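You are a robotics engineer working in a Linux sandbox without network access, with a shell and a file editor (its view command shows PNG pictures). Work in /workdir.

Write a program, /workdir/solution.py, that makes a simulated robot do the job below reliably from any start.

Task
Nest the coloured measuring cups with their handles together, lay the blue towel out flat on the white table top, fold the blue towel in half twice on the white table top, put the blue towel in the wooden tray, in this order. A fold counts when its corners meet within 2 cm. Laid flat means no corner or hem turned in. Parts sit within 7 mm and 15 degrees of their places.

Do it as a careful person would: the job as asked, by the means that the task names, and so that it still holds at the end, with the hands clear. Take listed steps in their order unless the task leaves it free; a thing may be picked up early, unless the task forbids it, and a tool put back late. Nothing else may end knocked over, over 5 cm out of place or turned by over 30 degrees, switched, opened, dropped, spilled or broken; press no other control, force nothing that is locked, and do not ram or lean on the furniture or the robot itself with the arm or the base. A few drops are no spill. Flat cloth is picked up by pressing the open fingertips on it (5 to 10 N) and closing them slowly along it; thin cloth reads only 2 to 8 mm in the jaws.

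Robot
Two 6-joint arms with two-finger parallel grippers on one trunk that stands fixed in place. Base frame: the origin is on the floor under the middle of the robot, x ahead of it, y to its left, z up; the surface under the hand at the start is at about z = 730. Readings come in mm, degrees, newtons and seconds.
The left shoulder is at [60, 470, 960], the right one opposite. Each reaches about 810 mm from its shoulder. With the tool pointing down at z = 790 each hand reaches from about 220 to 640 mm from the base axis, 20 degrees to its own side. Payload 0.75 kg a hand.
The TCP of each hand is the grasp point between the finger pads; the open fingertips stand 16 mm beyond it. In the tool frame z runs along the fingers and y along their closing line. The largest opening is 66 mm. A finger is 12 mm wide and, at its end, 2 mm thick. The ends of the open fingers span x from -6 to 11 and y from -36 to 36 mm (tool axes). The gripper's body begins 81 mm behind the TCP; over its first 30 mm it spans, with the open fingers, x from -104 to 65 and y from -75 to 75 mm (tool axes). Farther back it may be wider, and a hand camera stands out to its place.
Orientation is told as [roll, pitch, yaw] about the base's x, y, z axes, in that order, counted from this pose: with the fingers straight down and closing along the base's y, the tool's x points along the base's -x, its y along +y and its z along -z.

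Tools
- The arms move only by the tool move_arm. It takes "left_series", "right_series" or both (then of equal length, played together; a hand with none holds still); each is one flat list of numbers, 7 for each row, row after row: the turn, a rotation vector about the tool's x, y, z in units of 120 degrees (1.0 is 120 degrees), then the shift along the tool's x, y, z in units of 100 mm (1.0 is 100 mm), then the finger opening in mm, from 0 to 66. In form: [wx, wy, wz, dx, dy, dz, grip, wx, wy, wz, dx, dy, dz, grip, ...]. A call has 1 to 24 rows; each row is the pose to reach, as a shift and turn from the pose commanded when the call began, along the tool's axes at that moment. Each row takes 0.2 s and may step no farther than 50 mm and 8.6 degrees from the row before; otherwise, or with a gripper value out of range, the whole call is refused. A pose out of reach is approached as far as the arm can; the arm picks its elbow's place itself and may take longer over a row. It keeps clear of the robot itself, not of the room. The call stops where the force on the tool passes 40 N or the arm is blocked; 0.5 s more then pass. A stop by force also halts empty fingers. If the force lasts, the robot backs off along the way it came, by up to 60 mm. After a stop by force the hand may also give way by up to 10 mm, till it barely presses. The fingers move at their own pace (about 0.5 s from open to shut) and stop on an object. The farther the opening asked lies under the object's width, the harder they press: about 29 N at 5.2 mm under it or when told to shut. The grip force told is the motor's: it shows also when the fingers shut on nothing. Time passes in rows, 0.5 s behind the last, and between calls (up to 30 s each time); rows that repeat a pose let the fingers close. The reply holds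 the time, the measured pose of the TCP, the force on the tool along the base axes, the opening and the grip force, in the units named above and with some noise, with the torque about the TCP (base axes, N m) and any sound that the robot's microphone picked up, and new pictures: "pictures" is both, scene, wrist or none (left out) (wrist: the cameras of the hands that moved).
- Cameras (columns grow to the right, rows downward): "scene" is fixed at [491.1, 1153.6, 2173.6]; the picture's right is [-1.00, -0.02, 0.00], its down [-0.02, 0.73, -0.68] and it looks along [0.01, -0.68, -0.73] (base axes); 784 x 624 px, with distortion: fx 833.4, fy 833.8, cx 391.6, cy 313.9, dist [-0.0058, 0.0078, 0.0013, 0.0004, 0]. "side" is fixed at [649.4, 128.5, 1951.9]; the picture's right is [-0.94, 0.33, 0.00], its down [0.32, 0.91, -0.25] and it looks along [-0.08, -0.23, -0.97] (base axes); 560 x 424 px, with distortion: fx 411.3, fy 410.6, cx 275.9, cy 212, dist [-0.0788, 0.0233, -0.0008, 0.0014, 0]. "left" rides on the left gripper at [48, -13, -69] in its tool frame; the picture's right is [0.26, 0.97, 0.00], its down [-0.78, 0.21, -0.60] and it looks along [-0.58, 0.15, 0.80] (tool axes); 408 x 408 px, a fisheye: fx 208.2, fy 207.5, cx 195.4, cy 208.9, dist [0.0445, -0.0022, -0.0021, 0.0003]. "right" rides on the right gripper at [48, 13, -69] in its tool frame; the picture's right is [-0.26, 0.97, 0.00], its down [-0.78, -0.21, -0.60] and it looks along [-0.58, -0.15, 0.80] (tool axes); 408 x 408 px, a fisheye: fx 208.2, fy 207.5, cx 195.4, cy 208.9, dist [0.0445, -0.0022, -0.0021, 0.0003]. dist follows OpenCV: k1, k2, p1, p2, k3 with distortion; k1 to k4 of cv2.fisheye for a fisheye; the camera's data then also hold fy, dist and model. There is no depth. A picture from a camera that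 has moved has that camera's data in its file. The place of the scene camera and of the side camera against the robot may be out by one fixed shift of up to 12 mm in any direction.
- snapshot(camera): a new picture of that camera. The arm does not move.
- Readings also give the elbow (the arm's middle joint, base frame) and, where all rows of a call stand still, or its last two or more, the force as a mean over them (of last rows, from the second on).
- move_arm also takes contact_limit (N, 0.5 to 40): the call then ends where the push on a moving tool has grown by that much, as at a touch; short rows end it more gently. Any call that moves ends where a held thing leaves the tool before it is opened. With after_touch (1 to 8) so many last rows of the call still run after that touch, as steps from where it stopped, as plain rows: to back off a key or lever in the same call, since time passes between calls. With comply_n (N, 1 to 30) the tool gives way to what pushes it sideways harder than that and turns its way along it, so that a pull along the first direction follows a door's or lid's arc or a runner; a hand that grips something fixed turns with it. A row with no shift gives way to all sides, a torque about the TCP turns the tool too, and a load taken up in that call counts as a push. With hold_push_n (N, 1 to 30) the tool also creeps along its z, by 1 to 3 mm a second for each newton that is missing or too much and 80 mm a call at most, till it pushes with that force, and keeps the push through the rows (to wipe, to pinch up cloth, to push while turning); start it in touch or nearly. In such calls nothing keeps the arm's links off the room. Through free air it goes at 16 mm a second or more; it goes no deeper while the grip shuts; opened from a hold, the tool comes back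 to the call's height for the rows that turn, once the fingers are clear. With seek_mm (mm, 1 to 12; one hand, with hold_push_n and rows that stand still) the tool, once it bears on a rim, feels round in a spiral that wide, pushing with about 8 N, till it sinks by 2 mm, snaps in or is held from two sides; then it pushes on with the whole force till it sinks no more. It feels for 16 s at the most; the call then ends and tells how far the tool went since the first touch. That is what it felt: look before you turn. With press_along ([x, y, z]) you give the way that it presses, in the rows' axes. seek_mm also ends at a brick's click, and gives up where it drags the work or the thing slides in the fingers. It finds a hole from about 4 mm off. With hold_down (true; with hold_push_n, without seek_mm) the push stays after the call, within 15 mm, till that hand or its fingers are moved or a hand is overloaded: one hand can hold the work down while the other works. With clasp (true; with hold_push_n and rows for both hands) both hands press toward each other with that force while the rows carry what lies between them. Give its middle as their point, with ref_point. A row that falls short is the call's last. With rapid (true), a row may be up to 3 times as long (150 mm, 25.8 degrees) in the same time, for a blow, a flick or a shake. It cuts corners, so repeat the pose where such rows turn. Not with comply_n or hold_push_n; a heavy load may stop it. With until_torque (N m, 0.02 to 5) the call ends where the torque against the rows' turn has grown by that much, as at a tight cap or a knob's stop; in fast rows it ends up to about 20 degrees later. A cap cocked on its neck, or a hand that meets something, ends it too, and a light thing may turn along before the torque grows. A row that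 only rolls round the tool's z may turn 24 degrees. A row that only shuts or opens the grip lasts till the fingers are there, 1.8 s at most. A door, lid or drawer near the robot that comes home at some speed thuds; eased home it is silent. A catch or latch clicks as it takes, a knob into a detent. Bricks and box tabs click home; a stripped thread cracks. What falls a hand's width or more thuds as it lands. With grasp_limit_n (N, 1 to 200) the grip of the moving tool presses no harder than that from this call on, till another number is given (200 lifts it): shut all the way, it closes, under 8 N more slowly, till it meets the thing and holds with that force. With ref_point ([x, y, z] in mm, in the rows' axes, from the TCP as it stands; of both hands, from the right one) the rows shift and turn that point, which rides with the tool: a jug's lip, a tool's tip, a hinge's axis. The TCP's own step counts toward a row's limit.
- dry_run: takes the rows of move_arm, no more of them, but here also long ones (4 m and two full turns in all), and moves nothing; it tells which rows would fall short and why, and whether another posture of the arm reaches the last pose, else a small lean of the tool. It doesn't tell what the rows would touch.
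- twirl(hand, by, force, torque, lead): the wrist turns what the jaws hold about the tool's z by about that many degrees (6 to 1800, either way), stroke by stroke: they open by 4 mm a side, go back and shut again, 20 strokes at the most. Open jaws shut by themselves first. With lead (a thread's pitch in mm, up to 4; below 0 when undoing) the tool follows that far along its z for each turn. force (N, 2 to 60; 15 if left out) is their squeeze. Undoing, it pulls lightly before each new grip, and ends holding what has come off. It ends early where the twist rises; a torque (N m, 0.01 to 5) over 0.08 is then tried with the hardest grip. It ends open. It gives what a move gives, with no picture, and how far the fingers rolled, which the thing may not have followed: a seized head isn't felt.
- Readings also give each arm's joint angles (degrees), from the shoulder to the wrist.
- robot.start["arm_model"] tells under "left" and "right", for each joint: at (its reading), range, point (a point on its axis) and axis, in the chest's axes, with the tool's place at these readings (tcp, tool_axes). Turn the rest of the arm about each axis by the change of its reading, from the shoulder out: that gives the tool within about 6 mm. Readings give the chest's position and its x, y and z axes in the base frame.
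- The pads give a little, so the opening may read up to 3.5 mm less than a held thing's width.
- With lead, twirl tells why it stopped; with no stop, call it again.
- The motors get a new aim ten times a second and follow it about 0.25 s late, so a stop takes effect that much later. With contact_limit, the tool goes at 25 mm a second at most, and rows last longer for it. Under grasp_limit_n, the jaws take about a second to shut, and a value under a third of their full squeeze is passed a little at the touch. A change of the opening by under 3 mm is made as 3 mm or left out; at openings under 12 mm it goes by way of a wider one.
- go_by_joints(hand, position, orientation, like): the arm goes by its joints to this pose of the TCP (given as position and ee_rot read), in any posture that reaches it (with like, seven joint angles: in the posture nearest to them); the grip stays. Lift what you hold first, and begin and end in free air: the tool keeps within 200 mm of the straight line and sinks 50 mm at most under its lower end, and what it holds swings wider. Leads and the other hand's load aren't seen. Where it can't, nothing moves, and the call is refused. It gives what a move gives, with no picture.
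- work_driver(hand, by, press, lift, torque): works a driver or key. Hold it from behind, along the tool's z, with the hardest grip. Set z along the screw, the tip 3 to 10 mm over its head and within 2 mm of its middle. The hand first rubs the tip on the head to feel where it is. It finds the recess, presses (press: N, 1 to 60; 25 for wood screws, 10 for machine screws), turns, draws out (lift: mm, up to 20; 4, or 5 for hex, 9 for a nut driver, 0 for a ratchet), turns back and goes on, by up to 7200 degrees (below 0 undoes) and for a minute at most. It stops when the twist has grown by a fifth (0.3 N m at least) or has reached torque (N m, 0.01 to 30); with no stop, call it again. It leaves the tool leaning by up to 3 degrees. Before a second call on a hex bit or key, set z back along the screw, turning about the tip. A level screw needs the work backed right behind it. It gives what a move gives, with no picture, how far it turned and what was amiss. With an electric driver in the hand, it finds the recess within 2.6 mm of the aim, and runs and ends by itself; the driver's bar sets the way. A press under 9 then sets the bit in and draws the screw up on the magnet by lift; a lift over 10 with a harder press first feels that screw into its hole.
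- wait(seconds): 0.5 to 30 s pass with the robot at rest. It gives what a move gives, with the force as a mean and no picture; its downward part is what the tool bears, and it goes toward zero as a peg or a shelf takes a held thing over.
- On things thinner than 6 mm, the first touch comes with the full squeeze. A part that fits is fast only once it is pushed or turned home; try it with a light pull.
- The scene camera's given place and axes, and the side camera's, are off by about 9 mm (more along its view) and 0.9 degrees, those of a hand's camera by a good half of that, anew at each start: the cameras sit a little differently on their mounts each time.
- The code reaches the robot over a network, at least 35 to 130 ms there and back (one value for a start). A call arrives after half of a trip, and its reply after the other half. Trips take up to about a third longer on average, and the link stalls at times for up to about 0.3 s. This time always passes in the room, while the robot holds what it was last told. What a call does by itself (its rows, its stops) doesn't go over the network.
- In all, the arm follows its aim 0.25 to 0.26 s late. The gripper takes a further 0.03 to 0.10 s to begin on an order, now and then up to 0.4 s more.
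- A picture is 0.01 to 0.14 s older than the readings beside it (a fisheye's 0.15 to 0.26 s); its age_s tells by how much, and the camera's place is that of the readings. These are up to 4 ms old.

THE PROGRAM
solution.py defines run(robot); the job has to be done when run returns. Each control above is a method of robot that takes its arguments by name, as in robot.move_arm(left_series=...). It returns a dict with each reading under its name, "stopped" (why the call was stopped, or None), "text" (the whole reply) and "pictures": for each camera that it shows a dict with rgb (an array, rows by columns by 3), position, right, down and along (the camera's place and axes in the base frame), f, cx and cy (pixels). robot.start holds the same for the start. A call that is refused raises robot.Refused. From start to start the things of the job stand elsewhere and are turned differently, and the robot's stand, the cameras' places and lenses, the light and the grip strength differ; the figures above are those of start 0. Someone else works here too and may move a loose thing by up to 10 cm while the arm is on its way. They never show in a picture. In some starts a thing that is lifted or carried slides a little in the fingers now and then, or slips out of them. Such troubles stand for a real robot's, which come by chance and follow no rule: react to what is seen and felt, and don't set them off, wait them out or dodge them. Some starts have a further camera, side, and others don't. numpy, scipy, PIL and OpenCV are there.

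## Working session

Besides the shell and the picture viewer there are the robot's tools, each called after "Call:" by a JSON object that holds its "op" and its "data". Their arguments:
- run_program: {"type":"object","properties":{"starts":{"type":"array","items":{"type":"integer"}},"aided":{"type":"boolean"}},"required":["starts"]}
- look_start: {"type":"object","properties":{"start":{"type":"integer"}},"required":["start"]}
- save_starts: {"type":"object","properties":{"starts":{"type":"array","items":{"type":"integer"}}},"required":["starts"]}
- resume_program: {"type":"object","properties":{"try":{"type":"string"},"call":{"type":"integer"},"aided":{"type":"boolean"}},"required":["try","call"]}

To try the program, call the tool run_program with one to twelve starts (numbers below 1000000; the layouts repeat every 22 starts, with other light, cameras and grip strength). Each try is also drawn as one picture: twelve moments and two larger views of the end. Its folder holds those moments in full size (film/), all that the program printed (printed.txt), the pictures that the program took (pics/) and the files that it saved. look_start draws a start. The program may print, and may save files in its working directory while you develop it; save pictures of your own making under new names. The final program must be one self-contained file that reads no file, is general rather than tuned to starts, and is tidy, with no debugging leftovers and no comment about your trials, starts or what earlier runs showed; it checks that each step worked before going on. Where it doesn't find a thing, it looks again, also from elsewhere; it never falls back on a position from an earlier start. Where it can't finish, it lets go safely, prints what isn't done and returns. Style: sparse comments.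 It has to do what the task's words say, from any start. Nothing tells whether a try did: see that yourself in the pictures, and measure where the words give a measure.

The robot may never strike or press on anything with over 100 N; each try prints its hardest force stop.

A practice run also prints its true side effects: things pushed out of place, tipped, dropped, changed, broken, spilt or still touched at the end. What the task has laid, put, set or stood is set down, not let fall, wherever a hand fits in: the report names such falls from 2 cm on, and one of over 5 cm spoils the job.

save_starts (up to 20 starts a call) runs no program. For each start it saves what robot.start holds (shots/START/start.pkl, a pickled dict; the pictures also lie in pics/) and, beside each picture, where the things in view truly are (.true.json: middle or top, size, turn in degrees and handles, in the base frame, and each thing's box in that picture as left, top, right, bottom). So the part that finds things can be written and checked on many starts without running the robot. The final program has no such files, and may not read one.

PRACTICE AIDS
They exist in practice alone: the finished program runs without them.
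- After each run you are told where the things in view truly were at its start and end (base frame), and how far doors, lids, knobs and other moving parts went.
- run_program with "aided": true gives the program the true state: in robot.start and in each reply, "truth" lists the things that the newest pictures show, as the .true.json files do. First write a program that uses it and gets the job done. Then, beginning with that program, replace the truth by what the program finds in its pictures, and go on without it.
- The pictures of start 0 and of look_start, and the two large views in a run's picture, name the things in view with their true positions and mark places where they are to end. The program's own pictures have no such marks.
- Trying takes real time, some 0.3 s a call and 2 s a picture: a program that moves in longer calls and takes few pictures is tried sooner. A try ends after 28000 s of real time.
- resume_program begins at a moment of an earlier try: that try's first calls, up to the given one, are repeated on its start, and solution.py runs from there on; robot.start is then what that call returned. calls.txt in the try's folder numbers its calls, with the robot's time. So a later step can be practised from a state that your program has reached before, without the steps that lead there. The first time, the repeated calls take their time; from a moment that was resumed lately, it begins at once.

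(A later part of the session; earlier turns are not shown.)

```bash
cd /workdir && cat src/p6_hands.py src/p2_arm.py src/p9_run.py
```

```text
# ---------------------------------------------------------------- handling cloth

PINCH = 50.0
NIP = 7.5
PRESS = 5.0


def fingertips(point, yaw, lean=0.0, toward=None):
    """The tool's pose that has the ends of its fingers at point."""
    return hand_pose(point + UP * 6 * abs(math.sin(math.radians(lean))), yaw, lean, toward) @ pose((-PAD, 0, -TIP))


def tip_of(T):
    return carry(T, (PAD, 0, TIP))


def yaw_at(arm, T):
    """The hand's yaw, counted the way its wrist has turned to it."""
    azimuth = bearing(T[:3, 3] - arm.shoulder)
    return azimuth + wrap(bearing(T[:3, 1]) - 90 - azimuth)


def tilted(T, angle, toward):
    """Turns the tool about its fingertips so that they point more toward the given bearing."""
    return pose(tip_of(T), turn(angle * heading(toward - 90))) @ pose(-tip_of(T)) @ T


def outstretched(arm, T):
    """Leans the tool away from the shoulder as far as the reach demands."""
    toward = bearing(tip_of(T) - arm.shoulder)
    for angle in range(max(0, int(tip_of(T)[2] - arm.shoulder[2]) // 6), 112, 2):
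        if strain(arm, tilted(T, angle, toward)) < 563:
            break
    return tilted(T, angle, toward)


def rolled(arm, T, toward):
    """Like outstretched, but as far as possible by tilting toward the given bearing alone."""
    options = [tilted(T, angle, toward) for angle in range(0, 60, 2)]
    return outstretched(arm, min(options, key=lambda option: max(562, strain(arm, option))))


def scooping(pin, inward, opening, most=20):
    """One fingertip on the folded towel at pin, the other on the table outside its edge."""
    opening = max(opening, 6)
    roll = min(most, math.degrees(math.asin(min(1, 6 / opening))))
    between = -math.cos(math.radians(roll)) * heading(inward) + math.sin(math.radians(roll)) * UP
    return tilted(fingertips(pin + between * opening / 2, inward - 90), roll, inward)


def stroke(rig, paths, openings, push):
    """Presses the fingertips down while they slide through the poses and the openings."""
    aims, grips, closing = {}, {}, openings[-1] < openings[0]
    for arm, path in paths.items():
        goals = [arm.goal]
        for T in path:
            goals.append(arm.solve(T, goals[-1]))
            if goals[-1] is None:
                raise Trouble(f"the {arm.name} hand cannot reach {T[:3, 3].round()}")
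        aims[arm] = arm.aims(goals[:1], push / 2) + arm.aims(goals[:1] * 2 + goals[1:], push)
        grips[arm] = np.r_[[arm.grip] * 3, openings]
    rig.send(aims, grips, landed=True, grasp_limit_n=200 if closing else NIP)


def nip(rig, arms):
    """Shuts the fingers on a ridge of cloth, gently so as not to snarl it; a thick one needs more."""
    for force in (NIP, 16):
        if arms:
            rig.send({arm: [arm.aim] * 3 for arm in arms}, {arm: [0] * 3 for arm in arms}, landed=True, grasp_limit_n=force)
        arms = [arm for arm in arms if arm.width > 6.5]


def steps(start, end):
    """Openings from start to end, in steps that the gripper makes properly."""
    return np.linspace(start, end, int(abs(end - start) / 4.9) + 1)[1:]


def rub(rig, arms, opening, push=PRESS, slide=0 * UP):
    """Opens or shuts the fingers along the cloth while the hands slide by the given amount."""
    openings = steps(arms[0].grip, opening)
    shares = np.arange(1, len(openings) + 1) / len(openings)
    stroke(rig, {arm: [shifted(arm.wanted(), slide * s) for s in shares] for arm in arms}, openings, push)


def hover(rig, poses, opening):
    for arm in poses:
        arm.grip = opening
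    bring(rig, {arm: shifted(T, UP * 80) for arm, T in poses.items()})
    rig.follow({arm: [shifted(T, UP * h) for h in (55, 38)] for arm, T in poses.items()})


def alight(rig, poses):
    """Comes down from hovering until the fingertips just touch."""
    rig.lower(poses, [20, 10, 2], step=4.6)


def bring(rig, poses):
    goals = {arm: reach_for(arm, T) for arm, T in poses.items()}
    if any(q is None for q in goals.values()):
        raise Trouble("a place is out of reach")
    rig.travel(goals)


def rise(rig, arms, height=70.0):
    rig.follow({arm: [shifted(arm.wanted(), UP * h) for h in (8, 25, height)] for arm in arms})


def sweep(rig, stations, step=20.0):
    """Takes the hands through a list of stations, each a pose per arm, and checks that they still hold."""
    rig.follow({arm: [station[arm] for station in stations] for arm in stations[0]}, step=step)
    if not all(arm.holds() for arm in stations[0]):
        raise Trouble("the towel slipped")


def tauten(rig, pair, width, limit, step):
    """Draws the hands apart until the cloth holds them back. pair gives their poses for a width."""
    while True:
        sweep(rig, [pair(width)], 30)
        span = norm(tip_of(rig.left.tool()) - tip_of(rig.right.tool()))
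        print('      span', round(width), round(width - span, 1), rig.left.force[1], rig.right.force[1])  # DEBUG
        if width - span > 8 or width >= limit:
            return min(width, span + 5)
        width = min(width + step, limit)


def draping(hang, run):
    """Distances and heights along which hanging cloth is laid so that its lower end trails all the time."""
    heights = np.array([1.13, 1.03, 0.97, 0.915, 0.75, 0.5, 0.26, 0.1]) * hang
    trailing = np.array([0, 0, 0.12, 0.2, 0.445, 0.725, 0.91, 0.98]) * hang
    return list(zip(trailing + np.array([0, 0.2, 0.4, 0.6, 0.7, 0.8, 0.9, 0.95]) * (run - hang), heights))

# ---------------------------------------------------------------- arms

JOINTS = [0, 1, 3, 4, 5, 6]
STIFFNESS = np.array([3700.0, 3700.0, 4500.0, 2000.0, 2000.0, 1000.0])  # N mm per degree
STAND_FRONT, STAND_TOP = 187.0, 855.0


def finger_points(opening, side):
    """Points on the edges of one finger, in the tool's frame."""
    s = np.linspace(0, 1, 12)[:, None, None]
    tip = np.array([[-6, 0, 15], [11, 0, 15], [-6, 3, 15], [11, 3, 15]])
    root = np.array([[-22, 0, -62], [22, 0, -62], [-22, 44, -62], [22, 44, -62]])
    return (tip + s * (root - tip) + [0, opening / 2, 0]).reshape(-1, 3) * [1, side, 1]


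HAND = np.vstack([finger_points(50, -1), finger_points(50, 1),
                  [[x, y, -58] for x in (35, 68) for y in (-32, 0, 32)],
                  [[x, side * y, -81] for x, y in ((-104, 10), (-60, 45), (0, 75), (35, 55), (65, 10)) for side in (-1, 1)],
                  [[-104, 0, -125]],
                  [50 * heading(angle) + UP * z for angle in range(0, 360, 45) for z in (-130, -200)]])


def clearance(T):
    """How far the hand, in one pose or each of many, stays from the robot's stand."""
    x, z = (T[..., k, :3] @ HAND.T + T[..., k, 3:] for k in (0, 2))
    return np.where(z < STAND_TOP, x - STAND_FRONT, 999).min(-1)


class Arm:
    """Kinematics of one arm. errors holds those of its joint readings, camera mount and base, six each."""

    def __init__(self, name, start):
        model, chest = start["arm_model"][name], np.array(start["chest position"], float).round()
        self.name = name
        self.zero = np.array(model["at"])[JOINTS]
        self.points = np.array(model["point"])[JOINTS] + chest
        self.axes = unit(np.array(model["axis"])[JOINTS])
        self.limits = np.array(model["range"])[JOINTS]
        self.home = pose(model["tcp"] + chest, Rotation.from_matrix(np.array(model["tool_axes"]).T).as_matrix())
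        self.shoulder = self.points[1]
        self.errors = np.zeros(18)
        self.blur = 0.0
        self.read(start)
        self.mount = inv(self.forward(self.q)) @ View(start["pictures"][name]).pose
        self.goal = self.q.copy()
        self.aim = None
        self.way = np.zeros(6)
        self.offset = np.zeros(3)
        self.grip = OPEN

    def forward(self, q, jacobian=False):
        R, t, axes, points = np.eye(3), np.zeros(3), [], []
        for axis, point, angle in zip(self.axes, self.points, q - self.zero):
            axes.append(R @ axis)
            points.append(R @ point + t)
            R = R @ turn(axis * angle)
            t = points[-1] - R @ point
        T = pose(t, R) @ self.home
        if not jacobian:
            return T
        axes = np.array(axes)
        return T, np.vstack([np.radians(np.cross(axes, T[:3, 3] - points).T), axes.T])

    def miss(self, q, target):
        T, J = self.forward(q, True)
        return np.r_[target[:3, 3] - T[:3, 3], turn_of(target[:3, :3] @ T[:3, :3].T)], J

    def solve(self, target, q=None):
        """Joint readings at which the tool truly has this pose; None if out of reach."""
        q = (self.goal if q is None else q) + self.errors[:6]
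        target = inv(self.base(self.errors)) @ shifted(target, self.offset)
        for _ in range(40):
            e, J = self.miss(q, target)
            if np.abs(e).max() < 0.01:
                q = q - self.errors[:6]
                return q if self.room(q) > 0 else None
            step = np.linalg.solve(J.T @ J + 1e-3 * np.eye(6), J.T @ e)
            q = q + step * min(1, 15 / np.abs(step).max())
        return None

    def seed(self, target):
        """Joint angles near those of a usual posture for this pose."""
        azimuth = bearing(target[:3, 3] - self.shoulder)
        roll = wrap(bearing(-target[:3, 0]) - azimuth)
        side = np.sign(self.axes[0, 2])
        return np.array([side * azimuth, 30, 80, 0, 70, -side * roll])

    def room(self, q):
        """Least distance to a joint's limit or to the stretched elbow."""
        spare = np.minimum(q - self.limits[:, 0], self.limits[:, 1] - q) - 1
        return min(spare.min(), q[2] + self.errors[2] - 24)

    def read(self, reply):
        told = np.array(reply[self.name + "_joint angles"])[JOINTS]
        R = Rotation.from_euler("xyz", reply[self.name + "_ee_rot"], degrees=True).as_matrix() @ DOWN
        e, J = self.miss(told, pose(reply[self.name + "_position"], R))
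        self.q = told + np.linalg.solve(J.T @ J + 2 * np.eye(6), J.T @ e)
        self.width, self.squeeze = reply[self.name + "_width"], reply[self.name + "_grasp_force"]
        self.force = np.array(reply.get(self.name + "_mean force", reply[self.name + "_ft_force"]))

    def base(self, errors):
        return pose(self.shoulder) @ nudge(errors[12:]) @ pose(-self.shoulder)

    def tool(self, q=None):
        return self.base(self.errors) @ self.forward((self.q if q is None else q) + self.errors[:6])

    def wanted(self):
        return shifted(self.tool(self.goal), -self.offset)

    def trim(self, height=True):
        """Makes up, from now on, for what the tool misses its goal by in free air."""
        error = (self.tool() - self.wanted())[:3, 3]
        self.offset[:2] -= (0.7 * error[:2]).clip(-2.5, 2.5)
        self.offset[2] = (self.offset[2] - height * error[2]).clip(-9, 9)

    def holds(self):
        return self.grip == 0 and self.width > 0.8

    def camera(self, q, errors=None):
        errors = self.errors if errors is None else errors
        return self.base(errors) @ self.forward(q + errors[:6]) @ self.mount @ nudge(errors[6:12])

    def lag(self, q, way):
        """How far each joint stays off its aim when it moves the given way (-1 to 1)."""
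        T = self.forward(q)
        reach = norm((T[:3, 3] - 200 * T[:3, 2] - self.shoulder)[:2])
        rising = np.array([-0.15, 0.35, -0.1, -0.13, -0.25, -0.2])
        falling = np.array([0.15, 0.0052 * reach, 0.85, 0.13, 0.25, 0.2])
        return (rising + falling) / 2 + way * (rising - falling) / 2

    def aims(self, goals, push=0.0):
        """Joint aims that make the soft joints follow these goals, pressing down with push newtons."""
        aims = []
        for q in goals:
            step = q - self.goal
            self.way = np.where(np.abs(step) > 0.02, np.sign(step), self.way)
            self.goal = q
            torque = -push * np.degrees(self.forward(q, True)[1][2])
            aims.append(q - self.lag(q, self.way) + torque / STIFFNESS)
        return aims


class Rig:
    """Moves the arms in the true frame and takes their pictures."""

    def __init__(self, robot):
        self.robot = robot
        self.left, self.right = self.arms = [Arm(name, robot.start) for name in ("left", "right")]
        self.stopped = None

    def note(self, reply):
        for arm in self.arms:
            arm.read(reply)
        self.stopped = reply["stopped"] or ("out of reach" if "out of reach" in reply["text"] else None)

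    def command(self, arm, aim):
        """Goes by the joints; unlike rows, this does not depend on what was commanded before."""
        T = arm.forward(aim)
        angles = Rotation.from_matrix(T[:3, :3] @ DOWN).as_euler("xyz", degrees=True)
        try:
            self.note(self.robot.go_by_joints(hand=arm.name, position=T[:3, 3].tolist(), orientation=angles.tolist(),
                                              like=np.insert(aim, 2, 0).tolist()))
        except self.robot.Refused as refusal:
            self.stopped = str(refusal)
        arm.aim = arm.q.copy() if self.stopped else aim

    def jump(self, arm, q):
        self.command(arm, arm.aims([q])[0])
        self.check_stop([arm])

    def check_stop(self, arms):
        """After a stop the arms are told to stay where they are."""
        reason = self.stopped
        if reason:
            for arm in arms:
                arm.goal, arm.way = arm.q.copy(), np.zeros(6)
                self.command(arm, arm.aims([arm.goal])[0])
            raise Trouble(f"move stopped: {reason}")

    def send(self, aims, grips=None, landed=False, **options):
        """Plays joint aims, given per arm as lists of equal length, with an opening for each.

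        Cloth that buckles between fingers on the table counts as lost now and then; landed plays on through that.
        """
        arms, rows = list(aims), []
        last = {arm: arm.aim for arm in arms}
        for k in range(len(aims[arms[0]])):
            steps = [gap(arm.forward(last[arm]), arm.forward(aims[arm][k])) for arm in arms]
            parts = max(1, *(math.ceil(max(d / 46, a / 8)) for d, a in steps))
            for s in np.arange(1, parts + 1) / parts:
                rows.append({arm: (last[arm] + s * (aims[arm][k] - last[arm]),
                                   grips[arm][k] if grips and arm in grips else arm.grip) for arm in arms})
            last = {arm: aims[arm][k] for arm in arms}
        while rows:
            series, played = {}, 24
            for arm in arms:
                origin, numbers = inv(arm.forward(arm.aim)), []
                for row in rows[:played]:
                    arm.aim, arm.grip = row[arm]
                    T = origin @ arm.forward(arm.aim)
                    numbers += [*turn_of(T[:3, :3]) / 120, *T[:3, 3] / 100, arm.grip]
                series[arm.name + "_series"] = [float(x) for x in numbers]
            self.note(self.robot.move_arm(**series, **options))
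            lost = landed and re.search(r"row (\d+).*left the tool", self.stopped or "")
            if lost:
                played = int(lost[1])
                for arm in arms:
                    self.command(arm, rows[played - 1][arm][0])
            else:
                self.check_stop(arms)
            rows = rows[played:]

    def follow(self, paths, step=35.0, swing=7.0):
        """Takes each arm along straight lines through its list of poses, all arms in step."""
        goals = {arm: [arm.goal] for arm in paths}
        last = {arm: arm.wanted() for arm in paths}
        for targets in zip(*paths.values()):
            targets = dict(zip(paths, targets))
            gaps = [gap(last[arm], T) for arm, T in targets.items()]
            count = max(1, *(math.ceil(max(d / step, a / swing)) for d, a in gaps))
            for arm, T in targets.items():
                for s in np.arange(1, count + 1) / count:
                    q = arm.solve(blend(last[arm], T, s), goals[arm][-1])
                    if q is None:
                        raise Trouble(f"the {arm.name} hand cannot reach {T[:3, 3].round()}")
                    goals[arm].append(q)
            last = targets
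        self.send({arm: arm.aims(qs[1:]) for arm, qs in goals.items()})

    def move(self, arm, *targets, **pace):
        self.follow({arm: targets}, **pace)

    def travel(self, goals):
        """Takes each arm to its joint angles along a straight line in joint space."""
        count = 1
        for arm, q in goals.items():
            arm.offset[:2] = 0
            poses = [arm.forward(arm.goal + s * (q - arm.goal)) for s in np.linspace(0, 1, 9)]
            d, a = np.max([gap(A, B) for A, B in zip(poses, poses[1:])], 0) * 8
            count = max(count, math.ceil(d / 42), math.ceil(a / 7.5))
        shares = np.arange(1, count + 1) / count
        self.send({arm: arm.aims([arm.goal + s * (q - arm.goal) for s in shares]) for arm, q in goals.items()})

    def lower(self, targets, heights, step=4.0):
        """Descends in stages to these heights over the targets; the first stage has to end in free air."""
        for stage, height in enumerate(heights):
            for arm in targets if stage else ():
                arm.trim(height=stage == 1)
            self.follow({arm: [shifted(T, UP * height)] for arm, T in targets.items()}, step=step)

    def fingers(self, arms, opening, step=OPEN):
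        rows = max(1, int(min(abs(arm.grip - opening) for arm in arms) / step))
        grips = {arm: np.linspace(arm.grip, opening, rows + 1)[1:] for arm in arms}
        self.send({arm: [arm.aim] * rows for arm in arms}, grips)

    def look(self, *arms):
        """Pictures from the hands at rest, with their cameras' true poses."""
        self.note(self.robot.wait(seconds=0.5))
        views = [View(self.robot.snapshot(camera=arm.name)["pictures"][arm.name]) for arm in arms]
        for view, arm in zip(views, arms):
            view.arm, view.q, view.opening, view.pose = arm, arm.q.copy(), arm.width, arm.camera(arm.q)
        return [balance(view) for view in views]


# ---------------------------------------------------------------- the job

def run(robot):
    rig = Rig(robot)
    nesting = Nesting(rig)
    towel = Towel(rig, nesting.cups)
    undone = []
    try:
        nesting.survey()
        nesting.nest()
    except (Trouble, robot.Refused) as trouble:
        undone.append(f"nesting the cups ({trouble}), and all of the towel's steps")
    if not undone:
        try:
            park(rig, *rig.arms)
            towel.finish()
        except (Trouble, robot.Refused) as trouble:
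            undone.append(f"folding and stowing the towel ({trouble})")
    try:
        park(rig, *rig.arms)
    except (Trouble, robot.Refused) as trouble:
        undone.append(f"parking the hands ({trouble})")
    print("Not done: " + "; ".join(undone) if undone else "Done.")
```

```bash
cd /workdir && cat src/p1_geom.py src/p5_cloth.py; cat tmp/q/11.todo; echo ----; cat tmp/q/12.todo; echo ----; cat dev/ybase_old.py | head -120
```

```text
"""Nest the measuring cups, spread the towel, fold it twice and put it in the tray.

Lengths are in mm, angles in degrees, poses are 4x4 matrices in the base frame.
"""
import itertools
import math
import re

import cv2
import numpy as np
from scipy.ndimage import binary_fill_holes, maximum_filter1d
from scipy.spatial.transform import Rotation

TABLE = 730.0
UP = np.array([0.0, 0.0, 1.0])
DOWN = np.diag([-1.0, 1.0, -1.0])
TIP = 14.5
OPEN = 66.0


class Trouble(Exception):
    """A step did not work out."""


# ---------------------------------------------------------------- geometry

def pose(p=(0, 0, 0), R=None):
    T = np.eye(4)
    T[:3, 3] = p
    if R is not None:
        T[:3, :3] = R
    return T


def turn(vector):
    return cv2.Rodrigues(np.radians(np.asarray(vector, float)))[0]


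def turn_of(R):
    return Rotation.from_matrix(R).as_rotvec(degrees=True)


def nudge(x):
    return pose(x[:3], turn(x[3:]))


def inv(T):
    return pose(-T[:3, :3].T @ T[:3, 3], T[:3, :3].T)


def carry(T, points):
    return np.asarray(points, float) @ T[:3, :3].T + T[:3, 3]


def shifted(T, by):
    return pose(by) @ T


def blend(A, B, s):
    R = A[:3, :3] @ turn(s * turn_of(A[:3, :3].T @ B[:3, :3]))
    return pose(A[:3, 3] + s * (B[:3, 3] - A[:3, 3]), R)


def gap(A, B):
    return norm(A[:3, 3] - B[:3, 3]), norm(turn_of(A[:3, :3].T @ B[:3, :3]))


def norm(v):
    return np.linalg.norm(v, axis=-1)


def unit(v):
    v = np.asarray(v, float)
    return v / (norm(v)[..., None] + 1e-12)


def heading(angle):
    return np.array([math.cos(math.radians(angle)), math.sin(math.radians(angle)), 0.0])


def bearing(v):
    return math.degrees(math.atan2(v[1], v[0]))


def wrap(angle):
    return (angle + 180) % 360 - 180


def at(xy, z):
    return np.array([xy[0], xy[1], z], float)


def hand_pose(p, yaw, lean=0.0, toward=None):
    """Fingers down, camera looking toward yaw; the fingertips lean toward the given bearing."""
    axis = heading((yaw if toward is None else toward) - 90)
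    return pose(p, turn(axis * lean) @ turn(UP * yaw) @ DOWN)


def sample(image, uv):
    uv = np.asarray(uv, np.float32)
    return cv2.remap(image, uv[..., 0], uv[..., 1], cv2.INTER_LINEAR)


class View:
    """A picture with its lens and the pose of its camera."""

    def __init__(self, picture):
        self.rgb = np.asarray(picture["rgb"])
        axes = np.array([picture["right"], picture["down"], picture["along"]], float).T
        self.pose = pose(picture["position"], Rotation.from_matrix(axes).as_matrix())
        self.focal = np.array([picture["f"], picture.get("fy", picture["f"])])
        self.centre = np.array([picture["cx"], picture["cy"]])
        self.dist = np.array(picture.get("dist", [0] * 5), float)
        self.fisheye = picture.get("model") == "fisheye"

    def pixels(self, X):
        """Pixels of points given in the camera's frame."""
        k = self.dist
        if self.fisheye:
            r = np.hypot(X[..., 0], X[..., 1]) + 1e-9
            t = np.minimum(np.arctan2(r, X[..., 2]), 1.6)
            t2 = t * t
            xy = X[..., :2] * (t * (1 + t2 * (k[0] + t2 * (k[1] + t2 * (k[2] + t2 * k[3])))) / r)[..., None]
        else:
            z = np.maximum(X[..., 2], 1e-3)
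            x, y = X[..., 0] / z, X[..., 1] / z
            r2 = np.minimum(x * x + y * y, 1.5)
            g = 1 + r2 * (k[0] + r2 * (k[1] + r2 * k[4]))
            xy = np.stack([x * g + 2 * k[2] * x * y + k[3] * (r2 + 2 * x * x),
                           y * g + 2 * k[3] * x * y + k[2] * (r2 + 2 * y * y)], -1)
        return xy * self.focal + self.centre

    def project(self, points):
        return self.pixels(carry(inv(self.pose), points))

    def rays(self, uv):
        xy = (np.asarray(uv, float).reshape(-1, 2) - self.centre) / self.focal
        if self.fisheye:
            k, seen = self.dist, norm(xy) + 1e-9
            t = seen
            for _ in range(8):
                t = seen / (1 + t**2 * (k[0] + t**2 * (k[1] + t**2 * (k[2] + t**2 * k[3]))))
            d = np.c_[xy * (np.sin(t) / seen)[:, None], np.cos(t)]
        else:
            xy = cv2.undistortPoints(xy[:, None], np.eye(3), self.dist)[:, 0]
            d = unit(np.c_[xy, np.ones(len(xy))])
        return d @ self.pose[:3, :3].T

    def on_plane(self, uv, z):
        d, eye = self.rays(uv), self.pose[:3, 3]
        return eye + d * ((z - eye[2]) / np.minimum(d[:, 2], -1e-3))[:, None]



# ---------------------------------------------------------------- seeing the towel and the tray

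LENGTH, WIDTH = 430.0, 292.0
CHECKS = 36.0
TRAY = 288.0, 228.0, 30.0
TRAY_FLOOR = 6.0
MAP = np.stack(np.meshgrid(np.arange(130, 800, CELL), np.arange(-740, 360, CELL), [TABLE]), -1)[:, :, 0]


def disc(radius):
    return cv2.getStructuringElement(cv2.MORPH_ELLIPSE, (2 * round(radius / CELL) + 1,) * 2)


def on_map(image, points):
    return sample(image, (np.asarray(points)[..., :2] - MAP[0, 0, :2]) / CELL)


def blueness(view):
    r, g, b = cv2.split(view.image)
    return np.minimum(b - r, 3.5 * np.minimum(g - r, b - g)) / (b + r + 0.1)


def woodness(view):
    return np.float32((view.hue > 14) & (view.hue < 48)) * (5 * view.saturation - 1).clip(0, 1)


def mosaic(views, measure, level):
    """Lays a measure of the pictures out on MAP, favouring near views. Also tells which cells were seen."""
    points = MAP + UP * (level - TABLE)
    total = weight = 0
    for view in views:
        uv = view.project(points)
        share = sample(unblocked(view), uv) * np.float32(300 / norm(points - view.pose[:3, 3])) ** 8
        total, weight = total + share * sample(measure(view), uv), weight + share
    return total / (weight + 1e-9), weight > 1e-4


def largest_patch(mask):
    count, labels, stats, _ = cv2.connectedComponentsWithStats(np.uint8(mask))
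    if count < 2:
        return np.zeros(mask.shape, np.uint8)
    return np.uint8(binary_fill_holes(labels == 1 + stats[1:, cv2.CC_STAT_AREA].argmax()))


def outline_of(mask):
    """The mask's edge as points CELL apart, anticlockwise from above."""
    contour = max(cv2.findContours(mask, cv2.RETR_EXTERNAL, cv2.CHAIN_APPROX_NONE)[0], key=len)[::-1, 0]
    points = MAP[contour[:, 1], contour[:, 0]]
    points = (points + np.roll(points, 1, 0) + np.roll(points, -1, 0)) / 3
    run = np.r_[0, norm(np.diff(points, axis=0)).cumsum()]
    return np.stack([np.interp(np.arange(0, run[-1], CELL), run, p) for p in points.T], 1)


def line_through(points):
    """A point and a direction, running from the first of the points to the last."""
    dx, dy, x, y = cv2.fitLine(np.float32(points[:, :2]), cv2.DIST_HUBER, 2, 0.01, 0.01)[:, 0]
    along = np.array([dx, dy, 0.0])
    return np.array([x, y, TABLE]), along * (1 if along @ (points[-1] - points[0]) > 0 else -1)


def crossing(first, second):
    (p, u), (q, v) = first, second
    return p + u * np.cross(q - p, v)[2] / (np.cross(u, v)[2] + 1e-9)


class Corner:
    """A place where the outline turns; blunt is how much of its apex is missing."""

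    def __init__(self, points):
        middle = len(points) // 2
        for start, end, missing in ((13, 36, 15), (6, 28, 8)):
            before = line_through(points[middle - end:middle - start + 1])
            after = line_through(points[middle + start:middle + end + 1])
            self.angle = 180 - (bearing(after[1]) - bearing(before[1]) + 90) % 360 + 90
            self.inward = bearing(after[1]) + self.angle / 2
            self.apex = crossing(before, after) if self.angle > 20 else points[middle]
            self.blunt = norm(points - self.apex).min()
            self.tip = self.apex + heading(self.inward) * max(0, self.blunt - 5)
            self.square = abs(self.angle - 90) < 14 and self.blunt < missing
            if self.square:
                break


class Chart:
    """The towel as seen from above."""

    def __init__(self, views, level=TABLE + 1):
        self.views = views
        self.shade, seen = mosaic(views, blueness, level)
        strongest = cv2.dilate(self.shade, disc(7))
        blue = (self.shade > 0.07) & (self.shade > 0.4 * strongest) & (cv2.dilate(strongest, disc(20)) > 0.22)
        self.mask = largest_patch(cv2.morphologyEx(np.uint8(blue), cv2.MORPH_CLOSE, disc(24)))
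        self.area = self.mask.sum() * CELL**2
        self.found = self.area > 2500
        self.corners, self.whole = [], False
        if not self.found:
            return
        self.middle = MAP[self.mask > 0].mean(0)
        self.outline = points = outline_of(self.mask)
        unseen = on_map(cv2.dilate(np.uint8(~seen), disc(12)), points[None])[0] > 0
        self.whole = not unseen.any()
        back, on = unit(points - np.roll(points, 20, 0)), unit(np.roll(points, -20, 0) - points)
        turning = np.degrees(np.arctan2(np.cross(back, on)[:, 2], (back * on).sum(1)))
        for k in np.flatnonzero((turning > 42) & (turning == maximum_filter1d(turning, 41, mode="wrap"))):
            near = np.arange(k - 36, k + 37) % len(points)
            if not unseen[near[23:-23]].any():
                self.corners.append(Corner(points[near]))

    def hem(self, start, end):
        """From 0 to 1, how well the checks to the left of this line run along it."""
        along = unit(end - start)
        s, t = np.meshgrid(np.arange(30, norm(end - start) - 30, CELL), np.arange(8, 62, CELL))
        points = start + s[..., None] * along + t[..., None] * np.cross(UP, along)
        strip, cloth = on_map(self.shade, points), on_map(self.mask, points)
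        size = 27, 27
        level = cv2.blur(strip, size)
        stripes = sum(cv2.blur((cv2.blur(strip, way) - level) ** 2, size) for way in ((27, 1), (1, 27)))
        return float((cloth * stripes / (cv2.blur((strip - level) ** 2, size) + 1e-4)).mean())

    def weave(self, point):
        """The bearing of the checks around this point, give or take right angles."""
        slope = cv2.Sobel(self.shade, -1, 1, 0) + 1j * cv2.Sobel(self.shade, -1, 0, 1)
        weights = np.exp(-(norm(MAP - point) / 28) ** 2) * self.mask
        return math.degrees(np.angle((weights * slope**4 / (np.abs(slope) ** 2 + 1e-6)).sum())) / 4

    def bites(self, corner, opening):
        """The two pinches nearest to the corner that have both fingertips on the cloth and a ridge along the weave."""
        points = MAP[norm(MAP - corner.tip) < 90]
        cloth, found = cv2.erode(self.mask, disc(3)), []
        first = corner.inward + (self.weave(corner.tip + 32 * heading(corner.inward)) - corner.inward) % 90
        for yaw in (first, first - 90):
            pads = np.array([s * heading(yaw) + t * opening / 2 * heading(yaw + 90) for s in (-8, 8) for t in (-1, 1)])
            costs = norm(points - corner.tip) + 100 * (1 - on_map(cloth, points[:, None] + pads)).sum(1)
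            found.append((costs.min(), points[costs.argmin()], yaw))
        return [(point, yaw) for _, point, yaw in sorted(found, key=lambda option: option[0])]

    def bulge(self, start, end):
        """How far the outline keeps away from this line."""
        return norm(np.linspace(start, end, 30)[:, None] - self.outline).min(1).max()

    def rectangle(self):
        """The corners of four lines fitted to the outline, anticlockwise, with the nearer long side first."""
        points = self.outline
        box = np.array([at(p, TABLE) for p in cv2.boxPoints(cv2.minAreaRect(np.float32(points[:, :2])))])
        box = box if np.cross(box[1] - box[0], box[2] - box[1])[2] > 0 else box[::-1]
        for _ in range(2):
            ways = unit(np.roll(box, -1, 0) - box)
            nearest = np.cross(ways, points[:, None] - box)[..., 2].argmin(1)
            sides = [points[nearest == k] for k in range(4)]
            if min(map(len, sides)) >= 10:
                lines = [line_through(side[(side @ way).argsort()]) for side, way in zip(sides, ways)]
                box = np.array([crossing(lines[k - 1], lines[k]) for k in range(4)])
        sides = np.roll(box, -1, 0) - box
        return np.roll(box, -(norm(sides) + np.roll(norm(sides), 2) - 0.1 * sides[:, 1]).argmax(), 0)

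    def flaws(self, deep, wide):
        """How far the outline is from a rectangle of this size, and how much of its bluntest corner is missing."""
        if not self.whole:
            return math.inf, math.inf
        box, points, apexes, blunts, skews = self.rectangle(), self.outline, [], [], []
        for k in range(4):
            outward = unit(unit(box[k] - box[k - 1]) + unit(box[k] - box[k - 3]))
            near = points[((points @ outward).argmax() + np.arange(-36, 37)) % len(points)]
            before, after = line_through(near[:24]), line_through(near[49:])
            apexes.append(crossing(before, after))
            blunts.append(((apexes[-1] - near) @ outward).min())
            skews.append(abs(wrap(bearing(after[1]) - bearing(before[1]) - 90)))
        sides = np.roll(apexes, -1, 0) - apexes
        dent = np.cross(unit(sides), points[:, None] - apexes)[..., 2].min(1).max()
        print('   flaws', norm(sides), round(dent), np.round(skews), np.round(blunts))  # DEBUG
        return max(dent, *skews, *np.abs(norm(sides) - [wide, deep] * 2) - 2), max(blunts)


def dark_stripe(shade, point, way, along):
    """How far along way the middle of the nearest dark stripe lies from point."""
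    s, t = np.meshgrid(np.arange(-CHECKS, CHECKS + 1, CELL), np.arange(8, 62, CELL))
    profile, weights = on_map(shade, point + s[..., None] * way + t[..., None] * along).mean(0), np.hanning(s.shape[1])
    wave = (profile - np.average(profile, weights=weights)) * weights * np.exp(2j * np.pi * s[0] / CHECKS)
    return np.angle(wave.sum()) * CHECKS / (2 * np.pi)


def hanging_length(view, top):
    """How far the towel reaches down from top, seen from the left."""
    aside, down = np.meshgrid(np.arange(-130, 131, CELL), np.arange(0, top[2] - TABLE, CELL))
    uv = view.project(top + aside[..., None] * heading(0) - down[..., None] * UP)
    blue = cv2.morphologyEx(np.uint8(sample(blueness(view), uv) > 0.08), cv2.MORPH_CLOSE, disc(20))
    return down[largest_patch(blue) > 0].max(initial=0)


def find_tray(views):
    """The tray's pose, with x along it, or None."""
    wood, seen = mosaic(views, woodness, TABLE + TRAY[2])
    layers = np.float32(np.dstack([wood * seen, seen]))
    x, y = np.meshgrid(*[np.arange(-180, 181, CELL)] * 2)

    def mean(weights):
        sums = cv2.filter2D(layers, -1, np.float32(weights / weights.sum()), borderType=cv2.BORDER_CONSTANT)
        return (sums[..., 0] + 0.07) / (sums[..., 1] + 0.14)

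    best = 0.42, None
    for yaw in range(-90, 90, 3):
        along, across = heading(yaw), heading(yaw + 90)
        outside = np.maximum(np.abs(x * along[0] + y * along[1]) - TRAY[0] / 2, np.abs(x * across[0] + y * across[1]) - TRAY[1] / 2)
        scores = mean((outside < 0) * np.where(outside < -20, 0.1, 1)) - mean((outside >= 0) & (outside < 16))
        cell = np.unravel_index(scores.argmax(), scores.shape)
        if scores[cell] > best[0]:
            best = scores[cell], standing(*MAP[cell][:2], yaw, TABLE + TRAY_FLOOR)
    print('   tray', round(float(best[0]), 2), None if best[1] is None else (best[1][:2, 3], round(yaw_of(best[1]))))  # DEBUG
    return best[1]


def near_edge(views):
    """The x from which on the table is there."""
    top, _ = mosaic(views, lambda view: np.float32((view.saturation < 0.2) | (blueness(view) > 0.07)), TABLE)
    rows = np.abs(MAP[:, 0, 1] + 100) < 200
    gaps = MAP[0, (top[rows].mean(0) < 0.7) & (MAP[0, :, 0] < 330), 0]
    return gaps.max(initial=MAP[0, 0, 0])
FOLDS[0].trailing=8; FOLDS[0].place=(350,-135)
T.finish1(); T.spine(inset=20); T.underlay(); T.udrape(); T.uclose(); T.uopen(); T.scan()
----
FOLDS[0].trailing=8; FOLDS[0].place=(350,-135)
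T.finish1(); T.spine(inset=32); T.tent(); T.udrape(width=175,depth=40); T.uclose(back=34,aside=30,roll=10,high=14); T.udrop(); T.scan()
----
import os,glob,traceback
RUN,CALL='055_start72',427
def pop():
    for f in sorted(glob.glob('/workdir/tmp/q/*.todo')):
        try: os.rename(f,f[:-5]+'.done'); return open(f[:-5]+'.done').read()
        except OSError: pass
class Lab(Towel):
    def setup(s,rec):
        s.rec=rec; s.G=gauge(RUN); s.heights=np.zeros(MAP.shape[:2],np.float32); s.lane=(-400,200); s.near=205
    def corners(s):
        s.rec.snapshot(camera='scene'); return carry(s.G,truth_towel(s.rec)['own_corners'])
    def tell(s,name,d=None):
        c=s.corners(); o=truth_towel(s.rec)
        if d is None: say(name,round(s.rec.t),'h',round(norm(c[0]-c[3])),round(norm(c[1]-c[2])),'|',round(norm(c[0]-c[1])),round(norm(c[2]-c[3])),(c-[0,0,730]).round().astype(int).tolist(),'top',o['top_z']); return c
        m=c[:3].mean(0); say(name,round(s.rec.t),'q',spread4(c),'q3',spread4(c[:3]),np.c_[(c-m)@heading(d),(c-m)@heading(d+90),c[:,2]-730].round().astype(int).tolist(),'top',o['top_z'],[a.width for a in s.rig.arms]); return c
    def shot(s,name,*cams):
        s.rig.note(s.rec.wait(seconds=0.5))
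        for c in cams: s.rec.snapshot(camera=c)
        note(s.rec,name,tips=[tip_of(a.tool()) for a in s.rig.arms],w=[a.width for a in s.rig.arms])
    def reopen(s):
        rub(s.rig,s.rig.arms,52,4); rise(s.rig,s.rig.arms)
    def long_fold(s,chart,place=(360,-90),opening=50,push=6,inset=24,lean=10):
        rig=s.rig; fold=Fold(opening,push,(inset,inset),1,place,0,0,[(100,150,10,1),(185,145,15,1),(172,126,15,1),(142,113,15,1),(115,96,18,1),(70,62,22,1),(20,12,22,1)])
        box=np.roll(chart.rectangle(),1,0)
        ends=np.array([box[0]+box[1],box[2]+box[3]])/2; along=unit(ends[1]-ends[0]); aside=np.cross(UP,along)
        stripe=math.copysign(7.2,dark_stripe(chart.shade,ends.mean(0)-35*along,aside,along))
        ends+=np.outer([inset,-inset],along); width=norm(ends[1]-ends[0]); leans=np.array([lean,lean])
        hover(rig,s.bar(fold,ends.mean(0),width,bearing(aside),leans),opening)
        shade=mosaic(rig.look(*rig.arms),blueness,TABLE+2)[0]
        shifts=np.array([dark_stripe(shade,end,aside,way*along) for end,way in zip(ends,(1,-1))])-stripe
        ends+=np.outer(((shifts+CHECKS/2)%CHECKS-CHECKS/2).clip(-9,9),aside); say('shifts',shifts)
        middle,lying=ends.mean(0),bearing(ends[1]-ends[0])+90
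        s.pinch_crease(s.bar(fold,middle,width,lying,leans),fold); say('jaws',[a.width for a in rig.arms])
        d=heading(lying); place=at(place,TABLE)
        st=[(middle+UP*h,width+w,lying,leans,0) for h,w in((10,0),(40,2),(138,4))]+[(place+x*d+UP*h,width+4,lying,leans,roll) for x,h,roll,_ in fold.stations]
        st=[{arm:rolled(arm,T,lying) for arm,T in s.bar(fold,*x).items()} for x in st]
        sweep(rig,st[:5]); s.shot('hang1','scene'); sweep(rig,st[5:],15); s.shot('land1','scene','right')
        rig.fingers(rig.arms,24)
        rig.follow({arm:[outstretched(arm,shifted(T,UP*h-x*d)) for x,h in((22,14),(34,70))] for arm,T in st[-1].items()},step=15)
    def mid_pinch(s,chart,opening=66,push=9,inset=65,relax=True):
        rig,R=s.rig,s.rig.right; box=chart.rectangle(); park(rig,rig.left)
        ends=np.array([box[0]+box[1],box[2]+box[3]])/2; along=unit(ends[1]-ends[0]); aside=np.cross(UP,along)
        stripe=math.copysign(7.5,dark_stripe(chart.shade,ends.mean(0)-35*along,aside,along))
        p=ends[0]+inset*along; yaw=bearing(along); lean=next(l for l in range(0,40,2) if strain(R,fingertips(p,yaw,l))<556)
        hover(rig,{R:fingertips(p,yaw,lean)},opening)
        shade=mosaic(rig.look(R),blueness,TABLE+4)[0]
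        sh=dark_stripe(shade,p-20*along,aside,along)-stripe; p=p+aside*np.clip((sh+18)%36-18,-9,9); say('shift',round(sh,1),'lean',lean,'box',norm(np.roll(box,-1,0)-box))
        alight(rig,{R:fingertips(p+UP*1,yaw,lean)})
        if relax: rub(rig,[R],21,push); rub(rig,[R],11,1)
        else: rub(rig,[R],11,push)
        nip(rig,[R]); s.shot('shut2','right'); say('jaw',R.width,R.squeeze)
        return p,yaw,lean
    def one_drape(s,p,yaw,lean,place,trailing,way):
        rig,R=s.rig,s.rig.right; d=heading(trailing)
        S=[(190,230,10),(270,225,15),(250,202,15),(215,190,15),(185,173,15),(140,140,20),(70,70,22),(20,10,25)]
        st=[{R:outstretched(R,fingertips(p+UP*h,yaw,lean))} for h in(10,40,215)]
        st+=[{R:rolled(R,tilted(fingertips(at(place,TABLE)+x*d+UP*h,trailing-90*way),roll,trailing),trailing)} for x,h,roll in S]
        sweep(rig,st[:5]); s.shot('hang2','scene'); sweep(rig,st[5:],15); s.shot('land2','scene','right'); s.tell('landed',trailing)
        s.unhand(trailing)
    def unhand(s,trailing):
        rig,R=s.rig,s.rig.right; T=R.wanted(); rig.fingers([R],24)
        rig.follow({R:[outstretched(R,shifted(T,UP*h-x*heading(trailing))) for x,h in((22,14),(34,70))]},step=15)
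    def edge_pose(s,pin,inward,opening,high,most):
        opening=max(opening,high+2); roll=min(most,math.degrees(math.asin(high/opening)))
        between=-math.cos(math.radians(roll))*heading(inward)+math.sin(math.radians(roll))*UP
        return tilted(fingertips(pin+between*opening/2,inward-90),roll,inward)
    def edge_grasp(s,edge,inward,depth,opening,high,most,push):
        rig,R=s.rig,s.rig.right; pin=edge+depth*heading(inward); P=lambda o:s.edge_pose(pin,inward,o,high,most)
        hover(rig,{R:P(opening)},opening); alight(rig,{R:P(opening)}); s.shot('edge0','right')
        os_=steps(opening,12); stroke(rig,{R:[shifted(P(o),UP*2) for o in os_]},os_,push); nip(rig,[R]); s.shot('edge1','right'); say('edge jaw',R.width,R.squeeze)
        return pin
    def carry_back(s,pin,inward,depth,roll=25):
        rig,R=s.rig,s.rig.right; d=heading(inward); hang=215-depth+3; P=lambda x,h,r=roll:rolled(R,tilted(fingertips(pin+x*d+UP*h,inward-90),r,inward),inward)
        sweep(rig,[{R:shifted(R.wanted(),UP*12)}]+[{R:P(x,h,15)} for x,h in((15,70),(70,170),(hang,hang+50))]); s.shot('hang3','scene')
        sweep(rig,[{R:P(hang+20-x,h,15+10*(h<100))} for x,h in draping(hang,hang+20)]+[{R:P(0,10)}],15); s.shot('land3','scene','right')
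        s.unhand(inward)
    def finish1(s):
        cr=[e for e in pickle.load(open(f'/workdir/runs/{RUN}/res.pkl','rb')) if e['label']=='crease' and e['call']<CALL][-1]; ends=cr['ends']
        s.find_crease=lambda *a:(ends.mean(0),norm(ends[1]-ends[0]),bearing(ends[1]-ends[0])+90,cr['leans']); s.pinch_crease=lambda *a:None
        s.fold(None,FOLDS[0]); del s.find_crease,s.pinch_crease
    def fold2(s,order='L',push=9,relax=1,opening=66,**k):
        rig=s.rig; f=FOLDS[1]; f.opening=opening; f.place=(395,-110); f.__dict__.update(k)
        def pc(poses,fold):
            for arms in ([rig.arms] if order=='T' else [[a] for a in rig.arms]):
                alight(rig,{a:poses[a] for a in arms})
                if relax: rub(rig,arms,21,push); rub(rig,arms,11,relax)
                else: rub(rig,arms,11,push)
            nip(rig,rig.arms); s.tell('pinched',78)
        ch=s.scan(); s.tell('half',78); s.pinch_crease=pc; s.fold(ch,f); del s.pinch_crease; s.tell('quarter',f.trailing)
    def sc(s,pin,inward,opening,most=20):
        opening=max(opening,6); roll=min(most,math.degrees(math.asin(min(1,6/opening))))
        between=-math.cos(math.radians(roll))*heading(inward)+math.sin(math.radians(roll))*UP
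        return tilted(fingertips(pin+between*opening/2,inward-90,s.lean),roll,inward)
    def scoop2(s,depth=40,aside=22,push=5):
        rig,R=s.rig,s.rig.right; box=s.scan().rectangle(); s.box=box; park(rig,rig.left); inward=bearing(box[2]-box[1])+90
        pin=box[2]+aside*heading(inward+90)+depth*heading(inward)
        for s.lean in range(0,45,3):
            if max(strain(R,s.sc(pin,inward,o)) for o in (66,14))<560: break
        hover(rig,{R:s.sc(pin,inward,OPEN)},OPEN); alight(rig,{R:s.sc(pin,inward,OPEN)}); s.shot('edge0','right')
        os_=steps(OPEN,14); stroke(rig,{R:[shifted(s.sc(pin,inward,o),UP*2) for o in os_]},os_,push); nip(rig,[R]); s.shot('edge1','right'); say('lean',s.lean,'pin',pin); s.tell('scooped',inward-90)
        s.pin,s.inward,s.depth,s.aside=pin,inward,depth,aside; s.skew=math.degrees(math.atan2(73-aside,107-depth))
    def target(s):
        s.final=-4; c=np.array([414,-475,736.]); c=carry(s.G,c)+12*heading(s.final)
        return c-(107-s.depth)*heading(s.final)-(73-s.aside)*heading(s.final+90)
    def hang_in(s):
        rig,R=s.rig,s.rig.right; pin=s.target(); d=heading(s.final+s.skew); d0=heading(s.inward+s.skew)
        hang=math.hypot(215-s.depth,146-s.aside)+5 if s.skew>15 else 215-s.depth+12
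        P=lambda p,i:{R:outstretched(R,s.sc(p,i,0,10))}
        sweep(rig,[P(s.pin+x*d0+UP*h,s.inward) for x,h in((0,12),(10,70),(50,160),(80,hang+40))]); s.shot('lifted','scene')
        a=s.pin+80*d0+UP*(hang+50); b=pin+(hang+20)*d+UP*(hang+55)
        sweep(rig,[P(a+t*(b-a),s.inward+t*(s.final-s.inward)) for t in (0.25,0.5,0.75,1)]); s.shot('over','scene')
        sweep(rig,[P(pin+(hang+20-x)*d+UP*h,s.final) for x,h in draping(hang,hang+20)],15); s.land(pin)
    def drag_in(s,high=80):
        rig,R=s.rig,s.rig.right; pin=s.target(); d=heading(s.final+s.skew); d0=heading(s.inward+s.skew)
        pts=[s.pin+UP*12,s.pin-20*heading(90)+UP*high*0.7,at(pin+380*d,TABLE+high).clip(None,(570,999,999)),at(pin+260*d,TABLE+high).clip(None,(560,999,999)),at(pin+150*d,TABLE+high),at(pin+50*d,TABLE+45),pin+UP*16]
        tail=s.pin+120*d0; st=[]
        for a,b in zip(pts,pts[1:]):
            for p in np.linspace(a,b,math.ceil(norm(b-a)/14),endpoint=False):
                t=bearing(tail-p); tail=p+120*heading(t); st.append({R:outstretched(R,s.sc(p,t-s.skew,0,10))})
        k=len(st)//2; sweep(rig,st[:k]); s.shot('drag','scene'); sweep(rig,st[k:k+8]); s.shot('drag','scene'); sweep(rig,st[k+8:]); s.final=t-s.skew; s.land(pin)
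```

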